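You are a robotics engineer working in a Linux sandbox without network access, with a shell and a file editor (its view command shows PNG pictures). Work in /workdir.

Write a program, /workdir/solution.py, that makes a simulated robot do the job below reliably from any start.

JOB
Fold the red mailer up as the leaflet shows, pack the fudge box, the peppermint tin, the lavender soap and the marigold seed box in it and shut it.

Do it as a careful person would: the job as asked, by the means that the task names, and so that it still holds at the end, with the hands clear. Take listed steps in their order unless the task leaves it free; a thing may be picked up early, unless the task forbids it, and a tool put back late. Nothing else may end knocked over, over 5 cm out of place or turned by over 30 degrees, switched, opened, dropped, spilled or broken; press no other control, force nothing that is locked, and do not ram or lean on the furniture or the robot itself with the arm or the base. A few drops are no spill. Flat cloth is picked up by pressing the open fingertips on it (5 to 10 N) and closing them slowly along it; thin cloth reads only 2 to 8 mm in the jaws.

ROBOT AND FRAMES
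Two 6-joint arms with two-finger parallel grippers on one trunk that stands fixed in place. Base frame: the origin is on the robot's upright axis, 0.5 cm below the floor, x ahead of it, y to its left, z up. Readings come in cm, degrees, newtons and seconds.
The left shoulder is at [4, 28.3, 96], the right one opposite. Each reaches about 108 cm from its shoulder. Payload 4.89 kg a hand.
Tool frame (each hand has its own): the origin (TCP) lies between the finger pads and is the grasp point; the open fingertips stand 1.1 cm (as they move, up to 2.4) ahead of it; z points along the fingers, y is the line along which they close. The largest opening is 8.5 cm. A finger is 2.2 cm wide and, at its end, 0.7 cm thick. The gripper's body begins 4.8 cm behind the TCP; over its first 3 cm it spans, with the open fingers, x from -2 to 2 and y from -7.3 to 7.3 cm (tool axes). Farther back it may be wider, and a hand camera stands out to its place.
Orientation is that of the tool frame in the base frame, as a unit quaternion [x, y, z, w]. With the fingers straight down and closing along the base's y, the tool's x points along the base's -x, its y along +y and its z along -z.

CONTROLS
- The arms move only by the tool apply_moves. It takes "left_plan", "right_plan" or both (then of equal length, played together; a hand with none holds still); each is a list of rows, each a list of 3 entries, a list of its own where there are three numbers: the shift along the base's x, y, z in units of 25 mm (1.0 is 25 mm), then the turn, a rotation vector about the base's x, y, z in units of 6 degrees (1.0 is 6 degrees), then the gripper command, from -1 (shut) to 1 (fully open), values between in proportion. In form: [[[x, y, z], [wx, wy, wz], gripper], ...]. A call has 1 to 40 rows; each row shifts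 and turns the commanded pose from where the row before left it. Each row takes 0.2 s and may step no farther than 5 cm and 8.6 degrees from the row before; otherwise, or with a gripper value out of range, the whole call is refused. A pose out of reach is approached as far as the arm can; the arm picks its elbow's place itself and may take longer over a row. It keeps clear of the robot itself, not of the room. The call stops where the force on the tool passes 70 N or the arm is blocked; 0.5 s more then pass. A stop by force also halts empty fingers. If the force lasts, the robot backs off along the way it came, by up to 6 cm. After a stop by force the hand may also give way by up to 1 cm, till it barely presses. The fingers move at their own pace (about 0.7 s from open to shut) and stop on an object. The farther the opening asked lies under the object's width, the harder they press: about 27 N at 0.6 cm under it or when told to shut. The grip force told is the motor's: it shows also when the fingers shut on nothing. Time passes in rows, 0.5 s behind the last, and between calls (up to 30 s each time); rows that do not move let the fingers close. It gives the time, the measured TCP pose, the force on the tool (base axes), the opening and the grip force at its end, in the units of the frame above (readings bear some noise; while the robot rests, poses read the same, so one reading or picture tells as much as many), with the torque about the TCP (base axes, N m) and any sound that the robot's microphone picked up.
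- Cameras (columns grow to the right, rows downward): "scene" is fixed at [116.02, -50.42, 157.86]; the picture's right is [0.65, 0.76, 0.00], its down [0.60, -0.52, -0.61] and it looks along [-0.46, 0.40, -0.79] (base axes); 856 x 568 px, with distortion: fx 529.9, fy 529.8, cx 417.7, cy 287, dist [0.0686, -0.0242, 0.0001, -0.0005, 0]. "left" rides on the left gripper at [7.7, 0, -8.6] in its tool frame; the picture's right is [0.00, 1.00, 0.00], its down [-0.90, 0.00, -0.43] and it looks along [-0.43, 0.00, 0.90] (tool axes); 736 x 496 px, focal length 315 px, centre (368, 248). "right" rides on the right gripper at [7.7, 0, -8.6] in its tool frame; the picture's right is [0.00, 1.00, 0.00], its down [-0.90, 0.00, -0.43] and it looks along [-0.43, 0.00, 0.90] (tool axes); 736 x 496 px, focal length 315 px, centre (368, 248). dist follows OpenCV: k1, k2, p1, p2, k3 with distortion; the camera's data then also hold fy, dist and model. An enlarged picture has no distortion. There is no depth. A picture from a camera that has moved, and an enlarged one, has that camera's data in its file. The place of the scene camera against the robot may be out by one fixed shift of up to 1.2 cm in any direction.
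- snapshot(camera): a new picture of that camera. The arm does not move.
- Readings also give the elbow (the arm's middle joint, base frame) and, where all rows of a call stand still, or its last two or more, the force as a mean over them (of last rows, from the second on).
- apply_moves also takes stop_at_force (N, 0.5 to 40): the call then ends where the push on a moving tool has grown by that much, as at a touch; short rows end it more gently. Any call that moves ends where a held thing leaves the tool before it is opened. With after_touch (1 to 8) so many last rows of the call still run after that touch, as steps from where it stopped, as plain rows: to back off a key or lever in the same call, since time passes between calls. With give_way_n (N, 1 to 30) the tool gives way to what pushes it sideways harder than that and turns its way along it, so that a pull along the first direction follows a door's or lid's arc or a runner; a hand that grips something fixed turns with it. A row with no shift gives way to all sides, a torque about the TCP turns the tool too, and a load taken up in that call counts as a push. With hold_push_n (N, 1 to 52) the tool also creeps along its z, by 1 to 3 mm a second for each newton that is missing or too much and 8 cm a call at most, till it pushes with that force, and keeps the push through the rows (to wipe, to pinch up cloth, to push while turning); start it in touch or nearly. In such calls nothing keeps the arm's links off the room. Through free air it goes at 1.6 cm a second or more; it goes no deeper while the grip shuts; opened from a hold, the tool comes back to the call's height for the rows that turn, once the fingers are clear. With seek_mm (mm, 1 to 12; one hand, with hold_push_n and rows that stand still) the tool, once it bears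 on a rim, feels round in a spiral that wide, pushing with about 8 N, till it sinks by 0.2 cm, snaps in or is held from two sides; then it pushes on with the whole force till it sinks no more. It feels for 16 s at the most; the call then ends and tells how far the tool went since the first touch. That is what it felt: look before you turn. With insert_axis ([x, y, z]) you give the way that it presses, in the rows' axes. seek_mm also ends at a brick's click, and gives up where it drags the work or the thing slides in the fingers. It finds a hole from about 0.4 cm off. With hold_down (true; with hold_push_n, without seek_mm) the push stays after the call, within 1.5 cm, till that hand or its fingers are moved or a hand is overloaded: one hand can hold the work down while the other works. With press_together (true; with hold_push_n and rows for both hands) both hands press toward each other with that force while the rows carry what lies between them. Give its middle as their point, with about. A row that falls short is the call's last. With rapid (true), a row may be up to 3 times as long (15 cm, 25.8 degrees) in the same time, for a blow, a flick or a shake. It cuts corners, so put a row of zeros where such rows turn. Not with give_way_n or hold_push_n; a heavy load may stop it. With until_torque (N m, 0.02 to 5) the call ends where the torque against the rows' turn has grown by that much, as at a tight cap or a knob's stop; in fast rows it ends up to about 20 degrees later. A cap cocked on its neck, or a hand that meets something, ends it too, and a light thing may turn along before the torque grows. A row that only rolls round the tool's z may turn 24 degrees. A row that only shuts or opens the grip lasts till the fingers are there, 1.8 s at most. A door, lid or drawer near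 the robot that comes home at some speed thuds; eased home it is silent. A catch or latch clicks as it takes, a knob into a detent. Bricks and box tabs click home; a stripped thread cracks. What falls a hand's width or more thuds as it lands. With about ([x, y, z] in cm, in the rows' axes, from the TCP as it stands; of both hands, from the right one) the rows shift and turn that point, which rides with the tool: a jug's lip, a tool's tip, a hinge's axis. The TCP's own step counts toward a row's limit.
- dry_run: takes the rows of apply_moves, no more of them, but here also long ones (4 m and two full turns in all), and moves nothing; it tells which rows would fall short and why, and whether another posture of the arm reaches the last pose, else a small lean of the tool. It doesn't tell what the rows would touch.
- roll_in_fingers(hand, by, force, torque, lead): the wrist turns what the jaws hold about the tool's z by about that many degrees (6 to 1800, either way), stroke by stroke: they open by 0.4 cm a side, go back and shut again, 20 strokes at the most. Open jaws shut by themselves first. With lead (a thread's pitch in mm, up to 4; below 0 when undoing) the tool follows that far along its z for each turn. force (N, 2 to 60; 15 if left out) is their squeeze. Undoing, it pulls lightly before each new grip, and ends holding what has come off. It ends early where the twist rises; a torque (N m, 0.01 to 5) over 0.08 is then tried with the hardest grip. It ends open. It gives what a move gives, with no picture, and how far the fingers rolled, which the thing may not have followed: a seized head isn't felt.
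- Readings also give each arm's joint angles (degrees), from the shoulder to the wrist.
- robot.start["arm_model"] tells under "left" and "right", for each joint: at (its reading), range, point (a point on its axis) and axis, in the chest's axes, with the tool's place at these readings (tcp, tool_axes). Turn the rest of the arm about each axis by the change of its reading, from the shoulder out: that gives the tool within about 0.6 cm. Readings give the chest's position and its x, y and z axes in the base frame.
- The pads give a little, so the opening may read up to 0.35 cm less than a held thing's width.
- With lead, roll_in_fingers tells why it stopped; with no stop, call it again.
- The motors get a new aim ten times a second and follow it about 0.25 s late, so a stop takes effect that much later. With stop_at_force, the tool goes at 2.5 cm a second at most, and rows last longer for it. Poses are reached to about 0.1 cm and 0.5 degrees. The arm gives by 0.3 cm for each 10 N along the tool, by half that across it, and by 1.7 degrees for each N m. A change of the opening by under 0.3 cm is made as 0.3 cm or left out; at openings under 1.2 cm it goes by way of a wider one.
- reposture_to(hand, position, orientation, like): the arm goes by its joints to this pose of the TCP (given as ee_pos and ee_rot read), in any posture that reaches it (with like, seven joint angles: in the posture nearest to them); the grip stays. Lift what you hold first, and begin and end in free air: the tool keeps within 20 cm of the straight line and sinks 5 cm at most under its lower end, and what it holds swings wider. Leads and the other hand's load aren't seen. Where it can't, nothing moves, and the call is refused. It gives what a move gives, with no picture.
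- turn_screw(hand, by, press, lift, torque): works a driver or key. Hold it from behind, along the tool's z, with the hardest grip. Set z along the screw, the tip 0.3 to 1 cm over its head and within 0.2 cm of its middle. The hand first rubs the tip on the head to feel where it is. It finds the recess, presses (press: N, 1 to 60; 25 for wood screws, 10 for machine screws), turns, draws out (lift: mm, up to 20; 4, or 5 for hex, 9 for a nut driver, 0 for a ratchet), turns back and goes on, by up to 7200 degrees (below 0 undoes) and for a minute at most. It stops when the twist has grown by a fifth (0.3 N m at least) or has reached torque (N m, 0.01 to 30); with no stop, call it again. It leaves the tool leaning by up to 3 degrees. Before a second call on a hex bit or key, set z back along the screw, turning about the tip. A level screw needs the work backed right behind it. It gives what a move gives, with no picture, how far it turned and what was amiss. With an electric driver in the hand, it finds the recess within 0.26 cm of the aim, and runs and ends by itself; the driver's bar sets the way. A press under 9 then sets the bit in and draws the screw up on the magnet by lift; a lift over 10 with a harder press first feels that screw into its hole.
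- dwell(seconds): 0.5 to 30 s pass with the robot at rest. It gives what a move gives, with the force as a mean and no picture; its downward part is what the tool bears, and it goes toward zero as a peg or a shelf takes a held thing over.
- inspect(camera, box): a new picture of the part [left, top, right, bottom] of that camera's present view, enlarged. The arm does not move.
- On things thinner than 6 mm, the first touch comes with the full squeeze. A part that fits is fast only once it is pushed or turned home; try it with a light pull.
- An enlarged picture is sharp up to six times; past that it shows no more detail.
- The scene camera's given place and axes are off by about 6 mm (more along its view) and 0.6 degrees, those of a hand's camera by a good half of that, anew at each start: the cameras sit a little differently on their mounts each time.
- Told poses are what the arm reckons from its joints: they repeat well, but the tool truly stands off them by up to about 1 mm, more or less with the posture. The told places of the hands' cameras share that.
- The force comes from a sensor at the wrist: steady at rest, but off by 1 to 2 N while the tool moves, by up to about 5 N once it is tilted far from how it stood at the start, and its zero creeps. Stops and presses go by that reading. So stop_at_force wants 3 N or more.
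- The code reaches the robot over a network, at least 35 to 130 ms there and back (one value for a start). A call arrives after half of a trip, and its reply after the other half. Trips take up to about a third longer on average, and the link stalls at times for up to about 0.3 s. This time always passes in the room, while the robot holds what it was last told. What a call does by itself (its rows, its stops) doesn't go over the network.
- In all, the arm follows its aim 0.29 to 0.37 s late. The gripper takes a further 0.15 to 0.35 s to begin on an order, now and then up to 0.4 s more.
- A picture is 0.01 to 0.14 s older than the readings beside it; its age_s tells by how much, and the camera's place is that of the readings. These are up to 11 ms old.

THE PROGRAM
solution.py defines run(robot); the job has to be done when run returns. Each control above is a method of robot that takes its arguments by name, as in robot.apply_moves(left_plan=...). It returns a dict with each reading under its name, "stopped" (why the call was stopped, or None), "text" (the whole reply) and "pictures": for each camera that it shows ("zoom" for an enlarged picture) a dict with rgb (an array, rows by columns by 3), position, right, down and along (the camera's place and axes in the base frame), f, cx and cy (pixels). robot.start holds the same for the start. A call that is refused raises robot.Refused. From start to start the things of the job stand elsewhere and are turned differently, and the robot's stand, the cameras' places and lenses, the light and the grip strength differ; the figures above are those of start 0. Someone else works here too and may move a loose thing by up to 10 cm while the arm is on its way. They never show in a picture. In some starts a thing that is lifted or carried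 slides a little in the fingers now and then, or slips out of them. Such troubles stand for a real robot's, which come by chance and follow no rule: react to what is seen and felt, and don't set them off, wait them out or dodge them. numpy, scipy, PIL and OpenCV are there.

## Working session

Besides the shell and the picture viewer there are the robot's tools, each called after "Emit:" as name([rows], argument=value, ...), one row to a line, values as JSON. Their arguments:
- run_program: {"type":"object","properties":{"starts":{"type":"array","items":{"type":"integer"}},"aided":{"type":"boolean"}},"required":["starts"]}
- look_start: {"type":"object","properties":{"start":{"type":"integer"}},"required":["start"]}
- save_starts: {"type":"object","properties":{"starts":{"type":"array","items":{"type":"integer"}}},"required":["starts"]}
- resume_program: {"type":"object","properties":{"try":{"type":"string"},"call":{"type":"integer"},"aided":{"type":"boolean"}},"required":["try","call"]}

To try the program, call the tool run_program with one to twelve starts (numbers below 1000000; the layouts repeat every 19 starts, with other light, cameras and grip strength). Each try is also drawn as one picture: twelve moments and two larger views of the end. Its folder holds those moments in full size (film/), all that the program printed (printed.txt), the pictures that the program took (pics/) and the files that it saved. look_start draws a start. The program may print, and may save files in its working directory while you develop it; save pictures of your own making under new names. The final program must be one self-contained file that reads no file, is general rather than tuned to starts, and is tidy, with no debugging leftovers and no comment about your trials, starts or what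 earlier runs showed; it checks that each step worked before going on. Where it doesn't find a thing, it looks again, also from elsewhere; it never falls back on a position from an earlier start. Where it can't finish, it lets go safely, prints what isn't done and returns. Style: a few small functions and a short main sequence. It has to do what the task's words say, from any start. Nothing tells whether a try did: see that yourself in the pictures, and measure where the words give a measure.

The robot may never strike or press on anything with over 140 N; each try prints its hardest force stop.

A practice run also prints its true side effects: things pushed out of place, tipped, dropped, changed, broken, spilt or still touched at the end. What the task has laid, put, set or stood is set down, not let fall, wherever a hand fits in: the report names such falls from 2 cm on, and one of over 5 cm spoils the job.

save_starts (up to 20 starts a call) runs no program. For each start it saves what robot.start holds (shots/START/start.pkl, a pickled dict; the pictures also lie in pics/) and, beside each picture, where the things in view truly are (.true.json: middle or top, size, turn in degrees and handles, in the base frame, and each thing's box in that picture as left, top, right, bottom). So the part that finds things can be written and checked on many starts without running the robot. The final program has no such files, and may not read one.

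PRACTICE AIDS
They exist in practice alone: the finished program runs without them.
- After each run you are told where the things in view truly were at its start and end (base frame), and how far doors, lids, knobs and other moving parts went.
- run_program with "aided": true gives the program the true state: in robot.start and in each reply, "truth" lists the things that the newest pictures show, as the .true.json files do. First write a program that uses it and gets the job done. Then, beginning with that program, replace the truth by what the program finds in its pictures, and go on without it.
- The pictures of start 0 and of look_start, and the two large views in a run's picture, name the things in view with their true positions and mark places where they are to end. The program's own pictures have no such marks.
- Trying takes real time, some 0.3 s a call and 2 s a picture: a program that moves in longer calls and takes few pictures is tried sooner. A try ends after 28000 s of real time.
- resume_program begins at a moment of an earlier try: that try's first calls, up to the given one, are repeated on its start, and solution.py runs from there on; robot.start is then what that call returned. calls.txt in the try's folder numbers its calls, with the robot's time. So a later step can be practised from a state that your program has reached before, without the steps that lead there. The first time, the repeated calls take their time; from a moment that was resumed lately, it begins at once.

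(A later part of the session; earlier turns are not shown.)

```bash
cd /workdir && cat src/g_poses.py src/h_goods.py
```

```text
# ---------------------------------------------------------------- poses on the mailer

def flat_press(point, camera, lean, w):
    """The edges of both open fingertips on the flat card."""
    return tip(point + CARD * Z, tool(camera, lean * camera), w, edge=camera)


def floor_press(s):
    return flat_press(vec(-3.5 * s, 3.5), Y, 25, 6)


def back_press(s):
    return flat_press(vec(5 * s, 10.8), s * X, 25, 5)


def side_press(s):
    return flat_press(vec(17.5 * s, 0), s * X, 25, 7.5)


def front_grip(s):
    return tip(vec(4.2 * s, -HALF_DEPTH, 3.6), tool(s * X, 12 * s * X))


def side_grip(s):
    return tip(vec(9 * s, -3, 3.5), tool(-Y, -15 * Y))


def top_press(s, x=8.85):
    """The open jaws astride the top edge of a finished side wall."""
    return tip(vec(x * s, 0, WALL_TOP + 0.05), tool(-Y, 52 * s * X), 1.4, finger=-s * X)


class Flap(NamedTuple):
    """A panel that is pushed up from below at its free edge, by a hand with this camera side and lean."""
    hinge: np.ndarray
    outward: np.ndarray
    length: float
    camera: np.ndarray
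    lean: float

    def point(self, angle, radius):
        """A point of the underside when the flap stands at an angle."""
        return self.hinge + CARD / 2 * Z + rot(np.cross(self.outward, Z), angle) @ (radius * self.outward - CARD / 2 * Z)

    def corner(self, point, finger=1, yaw=0.0, roll=0.0, lean=0.0, depth=0.0):
        """The outer corner of one fingertip at a point, or `depth` past it."""
        along = np.cross(Z, self.outward)
        R = rot(along, lean) @ rot(Z, yaw) @ rot(self.outward, roll) @ tool(self.camera)
        return tip(point + 1.35 * finger * along + depth * R[:, 2], R, 1.3, -self.outward, finger * along, 0.7)

    def push(self, angle, depth=2.0):
        """The fingers behind the flap, overlapping it by `depth`."""
        if angle < 90 - self.lean:
            return self.corner(self.point(angle, self.length), lean=self.lean, depth=depth)
        return self.corner(self.point(angle, self.length - depth), lean=self.lean)


def front_flap(s):
    return Flap(vec(3.5 * s, -HALF_DEPTH), -Y, 6.25, -Y, 25)


def back_flap(s):
    return Flap(vec(3.5 * s, HALF_DEPTH), Y, 22.8, -Y, 12)


def side_flap(s):
    return Flap(vec(HALF_WIDTH * s, 0), s * X, 12.82, s * X, 20)


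def floor_tilt(s, angle):
    """Pinching the front wall, with the floor tilted up about the back crease."""
    pose = tip(vec(4.5 * s, -HALF_DEPTH, 3.4), tool(s * X)).swung(vec(0, -HALF_DEPTH, CARD / 2), X, 2 + 0.4 * angle)
    return pose.swung(vec(0, HALF_DEPTH, CARD / 2), -X, angle)


def from_side(s, x, y, z=3.0, turn=0.0):
    """The shut fingertips at a point, coming low from one side."""
    return tip(vec(s * x, y, z), rot(Z, -s * turn) @ tool(-Y, 50 * s * X))


def ear_push(s, end, angle):
    """The fingertips behind the front (end -1) or back (end +1) ear."""
    radius = np.interp(angle, [-58, -30, 15], [6.1, 4.4, 4])
    turn = np.interp(angle, [0, 135], [0, 30]) if end > 0 else 0
    return from_side(s, 9 + radius * cos(angle), end * (5.83 - radius * sin(angle)), 2.6, turn)


def astride_side(s, x, z, w, lean=0.0):
    """The jaws astride a side wall, with the inner fingertip at x and z."""
    return tip(vec(s * x, -0.3, z), tool(-Y, s * lean * X), w, finger=-s * X)


def beside_wing(s, x, y, z=12.3):
    return tip(vec(s * x, y, z), tool(s * X, 55 * s * X), 5.5)


def wing_push(s, angle, back=7.5):
    """The front finger folds a wing while the other one, at y = back, stays behind the lid."""
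    point = vec(s * WING_HINGE, HALF_DEPTH, 12.3) + rot(Z, -s * angle) @ vec(3.7 * s, CARD / 2)
    w = min(back - point[1], 6) if angle > 80 else 5.5
    return tip(point, tool(s * X, 55 * s * X), w, edge=Z, finger=-Y)


def on_lid(angle, radius, lift=0.0):
    """A point on the lid, which stands upright at angle 0 and is shut at 90."""
    return LID_HINGE + rot(X, angle) @ vec(0, lift, radius)


def tuck_pinch(angle):
    crease = on_lid(0, LID_LENGTH) + 2 * X
    return tip(crease + 2 * Z, tool(X)).swung(crease, X, angle)


def lid_cup(lid, tuck):
    """One finger on the tuck flap and one behind the lid, which hold them at these angles."""
    front = on_lid(lid, LID_LENGTH) + rot(X, lid + tuck) @ vec(0, CARD / 2, 3)
    span = on_lid(lid, LID_LENGTH - 3, CARD / 2) - front
    return tip(front, tool(X, min(20, -bearing(span[1:])) * Y), norm(span), finger=-Y)


def lid_press(lid):
    return tip(on_lid(lid, 8, CARD / 2), tool(X, -20 * Y), 6.5, finger=Y)


# ---------------------------------------------------------------- strokes of the working hand

def pry(hand, flap, squeeze):
    """Lift a flat flap by the friction of one fingertip on its edge, and slip the other one under it."""
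    def at_edge(out, z, finger=1, yaw=13, roll=0):
        return flap.corner(flap.point(0, flap.length + out) + z * Z, finger, yaw, roll)

    hand.approach(at_edge(1.2, 6))
    hand.go(at_edge(1, 1))
    lag, force = hand.lag, hand.force
    # Where the flap juts out over the table's edge, nothing is felt and the fingers start lower.
    for depth in (0.25, 0.55, 0.85):
        hand.go(at_edge(0.8, -depth), step=0.4)
        if (hand.force - force)[2] > 1.5:
            break
    flap = flap._replace(hinge=flap.hinge + ((hand.lag - lag)[2] - depth) * Z)
    hand.go(at_edge(0.8, -0.03), at_edge(-0.4, -0.03), step=0.3)
    flap = flap._replace(hinge=flap.hinge + ((hand.lag - lag) @ flap.outward - 0.4) * flap.outward)
    hand.go(at_edge(-squeeze, -0.03), at_edge(-squeeze, 0.62, roll=14.3), step=0.6, turn=5)
    radius = flap.length - squeeze
    under = [flap.corner(flap.point(np.degrees(np.arcsin(z / radius)), radius), -1, -13 * (1 - part), 14.3 * (1 - part),
                         flap.lean * part, 0.55) for z, part in ((1, 0.3), (1.6, 0.7), (2.2, 1))]
    hand.go(at_edge(-squeeze, 0.62, 1, 0, 14.3), at_edge(-squeeze, -0.03, -1, -13, 14.3), *under, step=0.6, turn=5)
    flap = flap._replace(hinge=flap.hinge * [1, 1, 0])
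    hand.go(*(flap.corner(flap.point(angle, radius), lean=flap.lean, depth=0.55)
              for angle in range(10, 46, 5) if radius * sin(angle) > 2.4), step=2.5)
    return flap


def get_under(hand, flap, angle, squeeze=0.3):
    """Bring the fingers under a flap that stands at an angle, and raise it to 45 degrees at least."""
    if angle < 12:
        return pry(hand, flap, squeeze)
    start = np.clip(angle - 18, 12, 55)
    hand.approach(flap.push(start, 0).shifted(2 * flap.outward))
    hand.go(*(flap.push(each, 1) for each in np.linspace(start, max(start, 45), 4)))
    return flap


def fold_front(hand, angle=0):
    """Fold the front wall so far over that it springs back upright."""
    flap = get_under(hand, front_flap(hand.side), angle)
    hand.go(flap.push(55, 1.2), *(flap.push(each, 1.6) for each in (70, 85, 100, 115, 128, 141)), step=1.5)
    hand.bear(flap.push(154, 1.5))
    hand.go(*(flap.push(each, 1.6) for each in (140, 120, 100, 80, 66)), flap.push(55, -5), step=2)


def fold_back(hand, angle=30, peak=157):
    """Fold the back wall, with the lid as its lever, so far over that it springs back upright."""
    flap = get_under(hand, back_flap(hand.side), angle)
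    hand.go(*map(flap.push, range(60, 111, 10)), step=4)
    hand.go(flap.push(120, 5), flap.push(130, 9), flap.push(134, 14), flap.push(136, 17.8), step=3)
    hand.bear(flap.push(peak, 17.8))
    hand.go(flap.push(130, 17), flap.push(115, 9), *map(flap.push, (100, 90, 80, 70)), flap.push(70, -4), step=4)


def fold_ear(hand, end):
    s = hand.side
    gate, behind = from_side(s, 17, 0), ear_push(s, end, -58)
    hand.approach(gate.raised(2))
    hand.go(behind.shifted(4 * s * X), behind)
    hand.go(*(ear_push(s, end, angle) for angle in (-30, -5, 15, 35, 55, 75, 90, 105, 120, 140)), step=1.6)
    hand.wait(4)
    hand.go(*(ear_push(s, end, angle) for angle in (120, 105, 90, 75, 60, 45)), gate.raised(2), step=2)


def right_back(hand):
    """Push the back wall, which its ears have pulled outwards, upright again by the lid."""
    s = hand.side
    hand.approach(from_side(s, 17, 0, 15))
    hand.go(from_side(s, 17, 15.5, 15), from_side(s, 6.5, 15.5, 15))
    hand.go(from_side(s, 6.5, 5.3, 16), step=2)
    hand.wait(2)
    hand.go(from_side(s, 6.5, 10, 16), from_side(s, 15, 10, 20))


def raise_side(hand, angle=0):
    """Set a side's foot crease, so that its flap stands slanting."""
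    flap = get_under(hand, side_flap(hand.side), angle, 0.22)
    hand.go(flap.push(55, 1), flap.push(65, 1.6), flap.push(75), flap.push(92), step=2)
    hand.wait(2)
    hand.go(*map(flap.push, (75, 60, 45, 35)), flap.push(35, -3), step=3)


def roll_side(hand, radius=11):
    """Push a side upright, roll its inner half down over the ears and squeeze the two halves together."""
    def behind(angle, reach=radius):
        return astride_side(s, HALF_WIDTH + 1.2 + reach * cos(angle), CARD / 2 + reach * sin(angle), 4.3, 15)

    s = hand.side
    hand.approach(behind(35, 15))
    hand.go(*map(behind, (35, 50, 65, 80, 90)), step=2)
    over = ((8.5, 11, 4.3, 15), (6.8, 9.5, 4, 20), (6.5, 8.2, 3.8, 20), (6.4, 7, 3.8, 15), (6.4, 5, 3.4, 5), (6.4, 1.5, 3.4, 0))
    if hand.go(*(astride_side(s, x, min(z, radius), w, lean) for x, z, w, lean in over), step=0.5, stop_at_force=12):
        raise Trouble("the side's inner half caught on something")
    hand.go(*(astride_side(s, x, 1.5, w) for x, w in ((7.5, 2.1), (8.3, 1.25), (9, 0))), step=0.3)
    hand.expect(3)
    hand.go(astride_side(s, 7.5, 1.5, 3))
    hand.go(astride_side(s, 7.5, 9, 3))


def seat_tabs(hand, x=8.85):
    pose = top_press(hand.side, x)
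    hand.approach(pose.raised(2.5))
    hand.go(pose.raised(-1.3), step=0.7)
    hand.go(pose.raised(1), pose.raised(4), step=0.8)


def fold_wing(hand):
    s = hand.side
    hand.approach(beside_wing(s, 17, 0))
    hand.go(beside_wing(s, 17, 11.5), beside_wing(s, 12, 11.5, 11.4))
    hand.go(*(wing_push(s, angle) for angle in (-15, 0, 20, 45, 70, 90)), step=1.2)
    hand.go(wing_push(s, 110, 7.3), wing_push(s, 125, 6.3), wing_push(s, 155, 5.85), step=0.6)
    hand.wait(3)
    hand.go(wing_push(s, 125, 6.5), wing_push(s, 105, 7.3), wing_push(s, 85), wing_push(s, 60), beside_wing(s, 17, 3),
            step=1.2)


def fold_tuck(hand):
    hand.approach(tuck_pinch(0).backed(5).opened(7))
    hand.go(tuck_pinch(0).opened(7))
    hand.go(tuck_pinch(0))
    hand.go(*map(tuck_pinch, np.linspace(0, 82, 13)))
    hand.wait(3)
    hand.go(*map(tuck_pinch, np.linspace(82, 48, 7)))
    hand.go(tuck_pinch(48).opened(3))
    hand.go(tuck_pinch(48).opened(3).backed(5))


def close_lid(hand, angle=0):
    """Lower the lid with its tuck flap bent in behind the front wall, and press it home."""
    angle = min(angle, 45)
    hand.approach(lid_cup(angle - 8, 40).raised(5))
    hand.go(lid_cup(angle - 8, 40), lid_cup(angle, 52))
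    hand.go(*(lid_cup(lid, 65) for lid in np.linspace(angle, 50, 6)[1:]), step=1.5)
    hand.go(*(lid_cup(51, tuck) for tuck in (75, 85, 95, 105, 115, 122)), step=0.7, turn=4)
    hand.go(lid_cup(61, 120), lid_cup(68, 113), step=0.7, turn=4)
    hand.go(lid_press(70), lid_press(70), turn=4)
    if hand.go(lid_press(78), lid_press(86), step=0.5, stop_at_force=18):
        raise Trouble("a flap of the lid caught on a wall")
    hand.go(lid_press(94), step=0.5)
    hand.wait(3)
    hand.go(lid_press(90).raised(1), step=0.3)
    hand.go(lid_press(90).raised(10))


class Rehearsal:
    """Stands in for a hand, and notes the poses of strokes without moving."""
    lag = force = np.zeros(3)

    def __init__(self, side, *strokes):
        self.side, self.poses = side, []
        for stroke in strokes:
            stroke(self)

    def go(self, *path, **_):
        self.poses += path

    approach = bear = go

    def wait(self, _):
        pass

    expect = wait


# ---------------------------------------------------------------- handling the goods

class Load(NamedTuple):
    """A good in a hand; the good's frame is the place where it was picked up."""
    side: int
    good: Good
    grasp: Pose


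def sight(room, views, name):
    """Note where the pictures show a good on the table; tells whether they do."""
    finds = [(doubt, good, view, outline) for view in views
             for doubt, good, outline in sightings(view, name, room.mailer.origin[2])
             if doubt < 2 and room.table_gap(good.origin) > -5 and room.leaflet_gap(good.origin) > 1
             and min(norm(good.origin - arm_base(side)) for side in SIDES) < 113]
    if finds:
        _, good, view, outline = min(finds, key=lambda find: find[0])
        room.goods[name] = fit_good(good, view, outline)
    return bool(finds)


def search(room, name):
    if not any(sight(room, views, name) for views in look_around(room)):
        raise Trouble(f"the {name} was not found")


def grasp(good, turn=0, skew=0, lean=20):
    """The jaws across a good, in its frame; a hand that leans far takes it by the near end."""
    length, width = good.size[:2] if turn % 180 == 0 else good.size[1::-1]
    point = heading(turn) * (length / 2 - 1.6) * (lean > 20) + (0.45 + 1.1 * sin(lean)) * Z
    return tip(point, tool(heading(turn + skew), lean * heading(turn + skew)), width)


def awkwardness(room, side, poses, name):
    """The cost of coming down on a good, for each of the grasping poses in the base frame."""
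    poses = stacked(poses)
    return sum(room.strain(side, pose) + room.crowding(side, pose.opened(np.minimum(poses.w + 2.6, OPEN)), skip=name)
               for pose in (poses, poses.raised(6)))


def best_grasp(room, good, plain):
    """Awkwardness, side and pose of the best grasp; only the plain ones fit into the mailer."""
    turns = (0, 180) if plain or good.size[0] > 7.1 else (0, 90, 180, 270)
    kinds = list(product(turns, [0], [20]) if plain else product(turns, (0, -12, 12, -24, 24), (20, 0, 34, 44)))
    poses, choices = [grasp(good, *kind) for kind in kinds], []
    for side in SIDES:
        costs = awkwardness(room, side, map(good.world, poses), good.name)
        for cost, pose, (turn, skew, lean) in zip(costs, poses, kinds):
            way = unwound(side, good.world(pose)) - unwound(side, room.rig.aim[side])
            bother = 4 * abs(sin(turn)) + abs(skew) / 7 + abs(lean - 20) / 10 + norm(way[:3]) / 40 + norm(way[3:]) / 90
            choices.append((cost + bother, cost, side, pose))
    return min(choices, key=lambda choice: choice[0])[1:]


def squeeze(hand, width):
    """Close the jaws only till they press, since the cartons give; tells whether they found something."""
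    wide = hand.aim
    for under in (0.33, 0.63, 0.93, 1.23):
        hand.go(wide.opened(width - under))
        hand.wait(1)
        if hand.grip > 3.5:
            return True
        hand.go(wide)
    return False


def pick_up(room, name, plain):
    """Take a good, looking once more from just above it; tells whether a hand holds it."""
    before = room.goods[name]
    _, side, pose = best_grasp(room, before, plain)
    rest(room, -side)
    room.hand(side, before).travel(pose.backed(5).raised(5).opened(OPEN))
    if not sight(room, room.look(NAME[side]), name):
        search(room, name)
        return False
    good = room.goods[name]
    _, best_side, pose = best_grasp(room, good, plain)
    hand = room.hand(side, good)
    if best_side != side or norm(good.origin - before.origin) > 3:
        return False
    hand.travel(pose.raised(4).opened(OPEN))
    wide = min(OPEN, pose.w + 2.6 + 4 * abs(pose.R[0, 0] * pose.R[1, 0]))
    hand.go(pose.opened(wide), step=0.5, stop_at_force=6)
    if hand.measured.p[2] < pose.p[2] + 0.6 and squeeze(hand, pose.w):
        room.rig.load = Load(side, room.goods.pop(name), pose)
        hand.go(hand.aim.raised(1.5), step=0.8)
        return True
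    hand.go(hand.aim.opened(wide).raised(6))
    return False


def set_down(room, frame, path, leeway=1.5):
    """Carry the load along a path, lower it to the last pose or till it touches, and let go.

    Tells whether it arrived; a good that has slipped out is taken to lie under the hand.
    """
    side, good, grasp_pose = room.rig.load
    hand = room.hand(side, frame)
    path = [pose.opened(hand.aim.w) for pose in path]
    if hand.holding:
        hand.travel(path[0])
    if hand.holding:
        hand.go(*path[1:], path[-1].raised(-0.5), step=0.35, stop_at_force=4)
    arrived, seated = hand.holding, norm(hand.measured.p - path[-1].p) < leeway
    if arrived and not seated:
        hand.go(hand.aim.raised(1), path[0].raised(2), step=1.5)
        raise Trouble(f"the {good.name} met something on its way")
    now = room.rig.aim[side]
    yaw = bearing(now.R[:, 1]) - bearing(grasp_pose.R[:, 1])
    origin = vec(*(now.p - rot(Z, yaw) @ grasp_pose.p)[:2], good.origin[2])
    room.rig.load, room.goods[good.name] = None, Good(good.name, origin, yaw, good.size)
    hand.go(hand.aim.opened(min(OPEN, hand.measured.w + 1)))
    hand.go(hand.aim.raised(3), step=1.5)
    if arrived:
        hand.go(hand.aim._replace(p=path[0].p).raised(2), step=1.5)
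    return arrived


def free_spot(room, good, side, pose, zone):
    """A frame on the table, clear of a zone and of the other goods, from which a good is easily taken."""
    spots = map_points(good.origin[2])[::2, ::2][room.table[::2, ::2] > 4]
    spots = spots[spots[:, 0] > 25]
    cost = norm(spots - good.origin) / 8 + shortfall(room.table_gap(spots) - 7) + shortfall(room.leaflet_gap(spots) - 10)
    gap = cKDTree(zone[:, :2]).query(spots[:, :2])[0]
    cost += 3 * shortfall(gap - 9) + shortfall(gap - 14) / 8 + shortfall(norm(spots - room.work_spot) - 31) / 8
    for other in room.goods.values():
        cost += shortfall(norm(spots - other.origin) - 12)
    nearest = np.argsort(cost)[:400]
    frames = [Frame(spot, bearing(arm_base(side) - spot) + 180 * (pose.R[0, 0] < 0)) for spot in spots[nearest]]
    plain = grasp(good, 180 * (pose.R[0, 0] < 0))
    cost = cost[nearest] + sum(awkwardness(room, side, [frame.world(each) for frame in frames], good.name)
                               for each in (pose, plain.shifted(-3 * plain.R[:, 0] * [1, 1, 0])))
    return frames[cost.argmin()]


def move_aside(room, name, zone):
    """Try once to put a good on a free spot."""
    if pick_up(room, name, plain=False):
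        side, good, pose = room.rig.load
        set_down(room, free_spot(room, good, side, pose, zone), [pose.raised(1.5), pose])


def clear_zone(room, zone):
    """Move the goods off these points of the table; tells whether any lay there."""
    tree = cKDTree(zone[:, :2])
    for attempt in range(12):
        in_way = [name for name, good in room.goods.items() if tree.query(good.cloud()[:, :2])[0].min() < 2.5]
        if not in_way:
            return attempt > 0
        move_aside(room, in_way[0], zone)
    raise Trouble("the goods could not be moved out of the way")


def way_in(good, s):
    """The path of a hand that lays a good on the mailer's left or right stack, tilted away from the side wall."""
    slot = Frame(vec(3.3 * s, 0.5, CARD), -90)
    pose = slot.world(grasp(good)).swung(slot.origin, Y, -10 * s).raised(0.35)
    entry = pose.shifted(-1.1 * Y).raised(WALL_TOP + 1.5)
    return [entry.shifted(-8 * Y), entry, entry.raised(-3), pose.raised(2), pose]


def lies_inside(room, name, side):
    """Look into the mailer for a good's colour."""
    room.hand(side).travel(tip(vec(0, -1, 13), tool(-Y, -12 * Y), OPEN))
    (view,) = room.look(NAME[side])
    mouth = view.silhouette([room.mailer.outward(grid([-8, 8], [-5, 5], [WALL_TOP]))])
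    return ndimage.binary_opening(coloured_like(view, name) & mouth, iterations=4).sum() > 800


def pack(room, name, s):
    for _ in range(10):
        good = room.goods[name]
        if (abs(room.mailer.inward(good.origin)[:2]) < [12, 10]).all() and lies_inside(room, name, 1):
            break
        if best_grasp(room, good, plain=True)[0] > 8:
            move_aside(room, name, room.mailer.cloud())
        elif pick_up(room, name, plain=True):
            hand, path = room.hand(room.rig.load.side), way_in(room.rig.load.good, s)
            if hand.holding:
                hand.travel(path[0].opened(hand.aim.w))
                locate(room)
            if set_down(room, room.mailer, path, leeway=3.6):
                break
            rest(room)
            sight(room, room.look(), name)
    else:
        raise Trouble(f"the {name} could not be packed")
    del room.goods[name]
```

```bash
cd /workdir && cat src/i_place.py src/j_fold.py src/k_main.py; cat my/build.py my/ed.py my/sum.sh my/lg.sh my/tr.sh
```

```text
# ---------------------------------------------------------------- finding and moving the mailer

def survey(room):
    """Find the mailer, the leaflet, the table and the goods."""
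    views = [room.view(camera, room.rig.robot.start) for camera in CAMERAS]
    for more in look_around(room):
        views += more
        mailer = find_blank(views, range(66, 84, 4))
        if mailer and fit_mailer(views, mailer, PANELS, 5, calibrate=True) > 200:
            room.mailer, room.leaflet = mailer, find_leaflet(views, mailer.origin[2])
        if room.leaflet:
            break
    else:
        raise Trouble("the mailer or its leaflet was not found")
    room.table = map_table(views, room.mailer, room.leaflet)
    feel_table(room)
    for name in GOODS:
        if not sight(room, views, name):
            search(room, name)


def locate(room, views=None):
    """Measure the mailer's place anew; gives how far it was off."""
    mailer, views = room.mailer, views or room.look()
    before = mailer.panels()["floor"][0]
    if any(mailer.angles.values()):
        follow_mailer(views, mailer)
    elif found := find_blank(views, mailer.origin[2:]):
        mailer.origin, mailer.yaw = found.origin, found.yaw
    steady = [name for name in PANELS if not mailer.angles.get("back") or name in ("floor", "front")
              or name[0] in ("outer", "top", "inner") and mailer.angles.get(("outer", name[1]), 0) in (0, 90)]
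    if fit_mailer(views, mailer, steady) < 15:
        raise Trouble("the mailer is not where it was expected")
    return norm(mailer.panels()["floor"][0] - before).max()


def feel_table(room):
    """Touch the blank to learn the table's height."""
    side = min(SIDES, key=lambda side: norm(arm_base(side) - room.mailer.origin))
    hand, touch = room.hand(side), tip(CARD * Z, overview(room, side).R)
    hand.travel(touch.raised(8))
    locate(room)
    hand.go(touch.raised(1.5))
    if not hand.go(touch.raised(-1.5), step=0.2, stop_at_force=4):
        raise Trouble("the table was not felt")
    room.mailer.origin[2] += hand.measured.p[2] - touch.p[2]
    hand.go(touch.raised(5))


def overview(room, side, turn=0):
    """A pose from which a hand's camera looks down on the mailer from the side of its own arm."""
    camera = heading(bearing(room.mailer.inward(arm_base(side))) + turn)
    return tip(10 * camera + vec(0, 2, 17), tool(camera))


def calibrate(room):
    """Measure the blank and the cameras' errors from several sides."""
    views = []
    for side in SIDES:
        rest(room, -side)
        for turn in (-50, 50):
            room.hand(side).travel(overview(room, side, turn))
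            views += room.look(NAME[side])
    rest(room)
    locate(room)
    fit_mailer(views + room.look("scene"), room.mailer, PANELS, calibrate=True)


class Needs(NamedTuple):
    """What a stage asks of the mailer's place.

    `work` lists a working hand's side and poses with the other hand's holding pose, if any.
    The table has to bear the spots in `borne`; its edge must not run through those in `pried`.
    """
    work: list
    borne: tuple = ()
    pried: tuple = ()


def work_cost(room, origins, axes, side, poses, hold):
    """The strain on the arms of one piece of work, for each of several places of the mailer."""
    placed = {k: Pose(origins + p @ axes.T, axes @ R, w)
              for k, each in ((side, poses), (-side, [hold])) if each[0] for p, R, w in [stacked(each)]}
    cost = sum(room.strain(k, each).max(1) for k, each in placed.items())
    return 2 * (cost + shortfall(arm_gap(placed).min(1) - 2.5) if hold else cost)


def best_place(room, needs):
    """Cost and frame of the place on the table that best meets these needs."""
    mailer, best = room.mailer, (1000, room.mailer)
    borne, pried = np.array([*needs.borne, *PANELS["floor"][3]]), np.reshape(needs.pried, (-1, 3))
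    body = mailer.inward(mailer.cloud())[::5]
    footprint = cKDTree(body[:, :2])
    for turn in sorted((turn for turn in range(-180, 180, 6) if abs(wrap(mailer.yaw + turn + 60)) < 90), key=abs):
        origins = mailer.origin + grid(np.arange(-30, 19, 2), np.arange(-30, 49, 2), [0])[:, None]
        axes = rot(Z, mailer.yaw + turn)
        cost = abs(turn) / 30 + norm(origins[:, 0] - mailer.origin) / 10
        cost += (cost > 0) * (2 if mailer.angles.get("front") else 8)
        cost += (norm(origins[:, 0, :2] - [56, 0]) / 12) ** 2 + (wrap(mailer.yaw + turn + 60) / 30) ** 2
        cost += shortfall(room.leaflet_gap(origins + body @ axes.T).min(1) - 4)
        cost += 2 * shortfall(room.table_gap(origins + borne @ axes.T) - 4).sum(1)
        cost += 2 * shortfall(abs(room.table_gap(origins + pried @ axes.T)) - 4).sum(1)
        for good in room.goods.values():
            cost += 2 * (footprint.query(((good.origin - origins[:, 0]) @ axes)[:, :2])[0] < 6)
        for work in needs.work:
            origins, cost = origins[cost < best[0]], cost[cost < best[0]]
            cost += work_cost(room, origins, axes, *work)
        if (cost < best[0]).any():
            best = cost.min(), Frame(origins[cost.argmin(), 0], mailer.yaw + turn)
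    return best


def lies_at(mailer, place):
    return norm((mailer.origin - place.origin)[:2]) < 1.3 and abs(wrap(mailer.yaw - place.yaw)) < 4


def slide_cost(room, frames):
    """For each frame, how near the mailer comes to the leaflet and to falling off the table."""
    body = room.mailer.inward(room.mailer.cloud())
    return np.array([4 * shortfall(room.leaflet_gap(frame.outward(body)).min() - 2.5)
                     + shortfall(room.table_gap(frame.outward(body.mean(0))) - 9) for frame in frames])


def slides(room, place):
    """Ways for the mailer to a place, as lists of frames: straight, or bowed to or from the leaflet."""
    mailer, pivot = room.mailer, vec(0, 5)
    start, end, turn = mailer.outward(pivot), place.outward(pivot), wrap(place.yaw - mailer.yaw)
    for bow in (0, -4, -8, 4):
        yield [Frame(start + part * (end - start) + bow * sin(180 * part) * room.leaflet.axes[:, 1]
                     - rot(Z, mailer.yaw + part * turn) @ pivot, mailer.yaw + part * turn)
               for part in np.linspace(0, 1, 19)]


def swept(room, frames, needs):
    """The points that the mailer passes over, and those where the hands then come low."""
    body = room.mailer.inward(room.mailer.cloud())
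    centres = np.vstack([arm_balls(side, stacked(map(frames[-1].world, poses)))[0] for side, poses, _ in needs.work])
    return np.vstack([frame.outward(body) for frame in frames] + [centres[centres[..., 2] < room.mailer.origin[2] + 5]])


def in_corner(frame, side, corner, camera, slack=0.2):
    """Shut fingertips on the table in a nook between the blank's side flap and ear, in the base frame."""
    point = frame.outward(corner * (vec(14.85, 6.9) + slack))
    home = (arm_base(side) - point) * [1, 1, 0]
    R = tool(frame.axes @ camera, home / norm(home) * np.clip(2.3 * (norm(home) - 84), 0, 30))
    return tip(point + abs(R[2, :2]) @ [1.1, 0.7] * Z, R)


def plan_push(room, place):
    """The frames through which the blank can be pushed towards a place, and each hand's nook and camera side."""
    plans = []
    for (rank, frames), swap, end in product(enumerate(slides(room, place)), SIDES, SIDES):
        cost, nooks, poses = slide_cost(room, frames), {}, {}
        for side in SIDES:
            options = [(side, side * swap * vec(1, end), camera) for camera in (-Y, Y)]
            paths = [stacked([in_corner(frame, *option) for frame in frames]) for option in options]
            strains = [room.strain(side, path) for path in paths]
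            k = np.argmin(np.sum(strains, 1))
            nooks[side], poses[side] = options[k], paths[k]
            cost += strains[k] + shortfall(room.table_gap(paths[k].p + 2.4 * paths[k].R[..., 2]) - 2)
        cost += shortfall(arm_gap(poses) - 4)
        count = (np.maximum.accumulate(cost) < 30).sum()
        # Each diagonal pair of nooks has the longer lever for one way of turning.
        weak = end * wrap(place.yaw - room.mailer.yaw) > 10
        plans.append((cost[:count].max(initial=0) + cost.mean() + rank / 2 + 4 * weak - 10 * count, frames[:count], nooks))
    return min(plans, key=lambda plan: plan[0])[1:]


def push_along(room, frames, nooks):
    """Feel for the table in both nooks, and push the blank through the frames for as long as it keeps up."""
    def follow(way, slack, step):
        rig.move({side: [in_corner(frame, *nook, slack).raised(depth[side]) for frame in way]
                  for side, nook in nooks.items()}, step=step)

    rig, mailer, depth = room.rig, room.mailer, dict.fromkeys(SIDES, -0.3)
    follow([mailer], 0.9, 0.6)
    depth = {side: room.hand(side).lag[2] - 0.37 for side in SIDES}
    follow([mailer], 0.2, 0.6)
    for part in np.array_split(frames, 1 + len(frames) // 7):
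        follow(part, 0.2, 2)
        mailer.origin, mailer.yaw = part[-1].origin, part[-1].yaw
        if locate(room) > 3:
            break
    depth = dict.fromkeys(SIDES, 0.2)
    follow(part[-1:], 0.7, 2)
    rig.move({side: [rig.aim[side].raised(6)] for side in SIDES})


def push_blank(room, needs):
    """Slide the flat blank between the fingertips of both hands to a place that meets the needs."""
    for _ in range(8):
        place = best_place(room, needs)[1]
        if lies_at(room.mailer, place):
            clear_zone(room, swept(room, [room.mailer], needs))
            return
        frames, nooks = plan_push(room, place)
        if len(frames) < 2:
            raise Trouble("the blank is out of reach")
        clear_zone(room, swept(room, frames, needs))
        rest(room)
        for side, nook in nooks.items():
            room.hand(side, WORLD).travel(in_corner(room.mailer, *nook, 0.9).raised(3))
        if locate(room) < 0.8:
            push_along(room, frames, nooks)
    raise Trouble("the blank could not be pushed into place")


def hold_at(room, needs):
    """Pinch a wall, slide the mailer to a place that meets the needs, and hold it down there."""
    side, _, grip = needs.work[0]
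    holder, place = room.hand(-side), best_place(room, needs)[1]

    def best_slide():
        return min(slides(room, place), key=lambda frames: (
            slide_cost(room, frames) + room.strain(-side, stacked(frame.world(grip) for frame in frames))).sum())

    clear_zone(room, swept(room, best_slide(), needs))
    rest(room, side)
    holder.pinch(grip)
    room.rig.move({-side: [frame.world(grip) for frame in best_slide()[::3]]}, step=2, turn=4)
    room.mailer.origin, room.mailer.yaw = place.origin, place.yaw
    holder.go(grip.raised(-0.6))
    return holder


# ---------------------------------------------------------------- stages of the folding

def measure(room, expected):
    """Note the angles of creases as the pictures show them."""
    if expected:
        mailer, views = room.mailer, room.look()
        mailer.angles.update(expected)
        locate(room, views)
        for name in expected:
            mailer.angles[name] = fold_angle(views, mailer, name, room.leaflet)


def work(side, hold, *strokes):
    """An entry for Needs.work, with only those poses that differ clearly."""
    poses = Rehearsal(side, *strokes).poses
    distinct = {(*np.round(pose.backed(24).p / 3), *np.round(4 * pose.R[:, 0])): pose for pose in poses}
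    return side, list(distinct.values()), hold


def front_stage(room):
    angle = room.mailer.angles.get("front", 0)
    needs = min((Needs([work(s, floor_press(-s), fold_front)], (vec(0, 12),), (vec(3.5 * s, -13),)) for s in SIDES),
                key=lambda needs: best_place(room, needs)[0])
    if angle < 12:
        room.work_spot = best_place(room, back_needs(-1))[1].origin
        push_blank(room, needs)
        calibrate(room)
    s, _, press = needs.work[0]
    room.hand(-s).press(press)
    fold_front(room.hand(s), angle)
    room.mailer.angles.update({("front ear", k): EARS_BENT_OUT for k in SIDES})
    room.hand(-s).release()


def back_needs(s):
    tilts = [floor_tilt(s, angle) for angle in (0, 35, 70)]
    return Needs([(-s, [back_press(-s), side_press(-s)], tilts[0]), (s, tilts, back_press(-s)),
                  (-s, [back_press(-s).raised(14)], tilts[1]), work(s, side_press(-s), fold_back)],
                 (vec(-18 * s, 0), vec(0, 14)))


def crease_back(room, hand, holder):
    """Start the back crease by tilting the floor up, so that the lid comes off the table."""
    s = hand.side
    holder.press(back_press(-s))
    hand.go(*(floor_tilt(s, angle) for angle in np.linspace(0, 70, 9)))
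    hand.wait(2)
    hand.go(*(floor_tilt(s, angle) for angle in np.linspace(70, 36, 5)))
    holder.release()
    holder.go(back_press(-s).raised(14))
    hand.go(*(floor_tilt(s, angle) for angle in np.linspace(36, 0, 5)))
    hand.expect(1)
    measure(room, {"back": 33})
    if room.mailer.angles["back"] < 18:
        raise Trouble("the back crease did not give")


def back_stage(room):
    mailer = room.mailer
    s = min(SIDES, key=lambda s: best_place(room, back_needs(s))[0] + room.strain(s, mailer.world(floor_tilt(s, 0))))
    hand, holder = hold_at(room, back_needs(s)), room.hand(-s)
    if mailer.angles.get("back", 0) < 40:
        crease_back(room, hand, holder)
    holder.press(side_press(-s))
    hand.unpinch()
    for peak in (157, 163):
        fold_back(hand, mailer.angles["back"], peak)
        mailer.angles.update({("back ear", k): EARS_BENT_OUT for k in SIDES})
        rest(room, s)
        measure(room, {"back": 90})
        if not 18 <= mailer.angles["back"] < 87:
            break
    holder.release()


def ear_stage(room, s):
    strokes = [partial(fold_ear, end=end) for end, name in ((1, "back ear"), (-1, "front ear"))
               if room.mailer.angles[name, s] < 66] or [right_back]
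    holder = hold_at(room, Needs([work(s, front_grip(-s), *strokes)]))
    for stroke in strokes:
        stroke(room.hand(s))
    holder.unpinch()


def raise_stage(room, s):
    holder = hold_at(room, Needs([work(s, front_grip(-s), raise_side)], pried=(vec(23 * s, 0),)))
    raise_side(room.hand(s), room.mailer.angles.get(("outer", s), 0))
    holder.unpinch()


def roll_stage(room, s):
    hand, angles = room.hand(s), room.mailer.angles
    first = ("inner", -s) not in angles
    grip, strokes = (front_grip(-s), [right_back]) if first else (side_grip(-s), [])
    holder = hold_at(room, Needs([work(s, grip, *strokes, roll_side, seat_tabs)]))
    if angles.get(("inner", s)) != 90:
        if first:
            right_back(hand)
            angles["back"] = 90
        try:
            roll_side(hand, 7 if ("inner", s) in angles else 11)
        except Trouble:
            # A side that is let go halfway stays bent like a hook.
            angles.update({("top", s): 45, ("inner", s): 45})
            raise
        angles.update({(name, s): 90 for name in ("outer", "top", "inner", "front ear", "back ear")})
    for x in (8.85, 8.6, 9.1):
        seat_tabs(hand, x)
        if room.rig.clicks >= (2 if first else 4):
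            return holder.unpinch()
    raise Trouble("the tabs did not click home")


def wing_stage(room, s):
    holder = hold_at(room, Needs([work(s, side_grip(-s), fold_wing)]))
    fold_wing(room.hand(s))
    holder.unpinch()


def lid_stage(room, stroke):
    """Work on the lid, at a place where the mailer can be packed as well."""
    packing = [pose for s in SIDES for pose in way_in(Good("any", vec(0, 0)), s)]
    needs = Needs([(1, packing[:1], side_grip(-1)), work(1, top_press(-1), fold_tuck, close_lid),
                   (1, packing, None), (-1, packing, None)], (vec(0, -10),))
    if not lies_at(room.mailer, best_place(room, needs)[1]):
        hold_at(room, needs).unpinch()
    room.hand(-1).press(top_press(-1))
    stroke(room.hand(1))
    room.hand(-1).release()


def shut(room):
    lid_stage(room, partial(close_lid, angle=room.mailer.angles.get("lid", 0)))


# ---------------------------------------------------------------- the job

def stages():
    """Title, action and, for each crease that is checked after it, the usual and the least angle."""
    walls = {"back": (87, 60), "front": (87, 57)}
    yield "finding the things", survey, {}
    yield "the front wall", front_stage, {"front": (90, 66)}
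    yield "the back wall", back_stage, walls
    for s in (-1, 1):
        ears = {("back ear", s): (84, 57), ("front ear", s): (84, 57)}
        yield f"the {NAME[s]} ears", partial(ear_stage, s=s), {**ears, **walls}
    for s in SIDES:
        yield f"raising the {NAME[s]} side", partial(raise_stage, s=s), {("outer", s): (51, 36)}
    for s in SIDES:
        yield f"locking the {NAME[s]} side", partial(roll_stage, s=s), {}
    for s in SIDES:
        yield f"the {NAME[s]} lid wing", partial(wing_stage, s=s), {("wing", s): (87, 66)}
    yield "the tuck flap", partial(lid_stage, stroke=fold_tuck), {"tuck": (45, 24)}
    for name, s in zip(GOODS, (-1, -1, 1, 1)):
        yield f"packing the {name}", partial(pack, name=name, s=s), {}
    yield "shutting the lid", shut, {"tuck": (90, 0), "lid": (90, 81)}


def let_go(room):
    """Put back what a hand carries, and take the hands off the mailer."""
    if load := room.rig.load:
        set_down(room, load.good, [load.grasp.raised(1.5), load.grasp])
    for hand in (room.hand(side, WORLD) for side in SIDES):
        if hand.aim.p[2] < 105:
            pose = hand.measured.opened(min(OPEN, hand.measured.w + 2))
            hand.go(pose)
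            hand.go(pose.backed(6), step=2)
    rest(room)


def carry_out(room, action, folds):
    """Do a stage, and do it again if it did not work; gives what was wrong at the last try, if anything."""
    wrong = None
    for _ in range(4):
        try:
            if wrong:
                let_go(room)
                measure(room, {name: room.mailer.angles.get(name, 0) for name in folds})
            action(room)
            rest(room)
            measure(room, {name: usual for name, (usual, _) in folds.items()})
            if all(room.mailer.angles[name] >= least for name, (_, least) in folds.items()):
                return None
            wrong = "a fold did not stay"
        except (Trouble, room.rig.robot.Refused) as trouble:
            wrong = trouble
    return wrong


def run(robot):
    room, todo = Room(robot), list(stages())
    for done, (_, action, folds) in enumerate(todo):
        if wrong := carry_out(room, action, folds):
            print(f"Stopped because {wrong}. Not done: {', '.join(title for title, _, _ in todo[done:])}.")
            with suppress(Trouble, robot.Refused):
                let_go(room)
            return
"""build.py [final] [upto=K] [resume=RUN:START:K] [extra=FILE]"""
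import sys,glob,base64,zlib,pickle
o=dict(a.split('=') if '=' in a else (a,1) for a in sys.argv[1:])
s=''.join(open(f).read() for f in sorted(glob.glob('/workdir/src/[a-z]_*.py')))
if 'extra' in o: s+=open(o['extra']).read()
if 'final' not in o:
    w=open('/workdir/my/wrap.py').read().replace('_UPTO = 99',f"_UPTO = {o.get('upto',99)}")
    if 'resume' in o:
        r,st,k=o['resume'].split(':'); f=glob.glob(f'/workdir/runs/{int(r):03d}_start{st}/state_{k}.pkl')[0]; b=open(f,'rb').read()
        w=w.replace('_RESUME = None',f"_RESUME = _pk.loads(_zl.decompress(_b64.b64decode({base64.b64encode(zlib.compress(b))!r})))")
        print(f.split('/')[3],'call',pickle.loads(b)['n'])
    s+=w
compile(s,'solution.py','exec'); open('/workdir/solution.py','w').write(s); print(s.count('\n'),'lines')
import glob
def rep(a,b,count=1):
    hits=[f for f in sorted(glob.glob('/workdir/src/*.py')) if a in open(f).read()]
    n=sum(open(f).read().count(a) for f in hits)
    if count and n!=count: print('!! found',n,'of',repr(a[:70])); return
    for f in hits:
        s=open(f).read(); open(f,'w').write(s.replace(a,b))
def redef(name,text):
    """replace a top-level def/class"""
    import re
    for f in sorted(glob.glob('/workdir/src/*.py')):
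        s=open(f).read(); m=re.search(rf'^(def|class) {name}\b.*?(?=\n\n\n|\Z)',s,re.S|re.M)
        if m:
            t=text.strip('\n'); open(f,'w').write(s[:m.start()]+t+s[m.end()+(0 if t else 3):]); return
    print('!! no def',name)
for d in /workdir/runs/$(printf %03d $1)_start${2:-*}; do echo "== $(basename $d)"; sed 's/  */ /g; s/\[ /[/g; s/_stage//g; s/hold_at\///; s/stopped in row//; s/the held thing left the tool.*/LEFT/' $d/log.txt | awk '/^#/{st=$1; if (st==last) print; last=st} /MOVED|TROUBLE|PRINT|EXC|END|STOP|inside False/{print st,$0} /heard/&&!/click/{print st,$0}' | sed 's/Not done.*//' | cut -c1-210; done
for d in /workdir/runs/$(printf %03d $1)_start${2:-*}; do echo "== $(basename $d)"; sed 's/  */ /g; s/\[ /[/g; s/_stage//; s/hold_at\///' $d/log.txt; done
# tr.sh RUN START FROM TO
awk -v a=$3 -v b=$4 '$1>=a && $1<=b' /workdir/runs/$(printf %03d $1)_start$2/trace.txt | sed 's/  */ /g; s/\[ /[/g; s/ \]/]/g; s/_stage//; s/hold_at\///; s/approach\/travel/appr/; s/wait\/wait/wait/; s/[lr]\[[-0-9. ]* [34][0-9]\.[0-9]*\] F\[[-0-9 ]*\] w8\.[0-9]* //g; s/^\([0-9]*\) [a-z_\/]*\/\([a-z_]*\/[a-z_]*\) /\1 \2 /'
```

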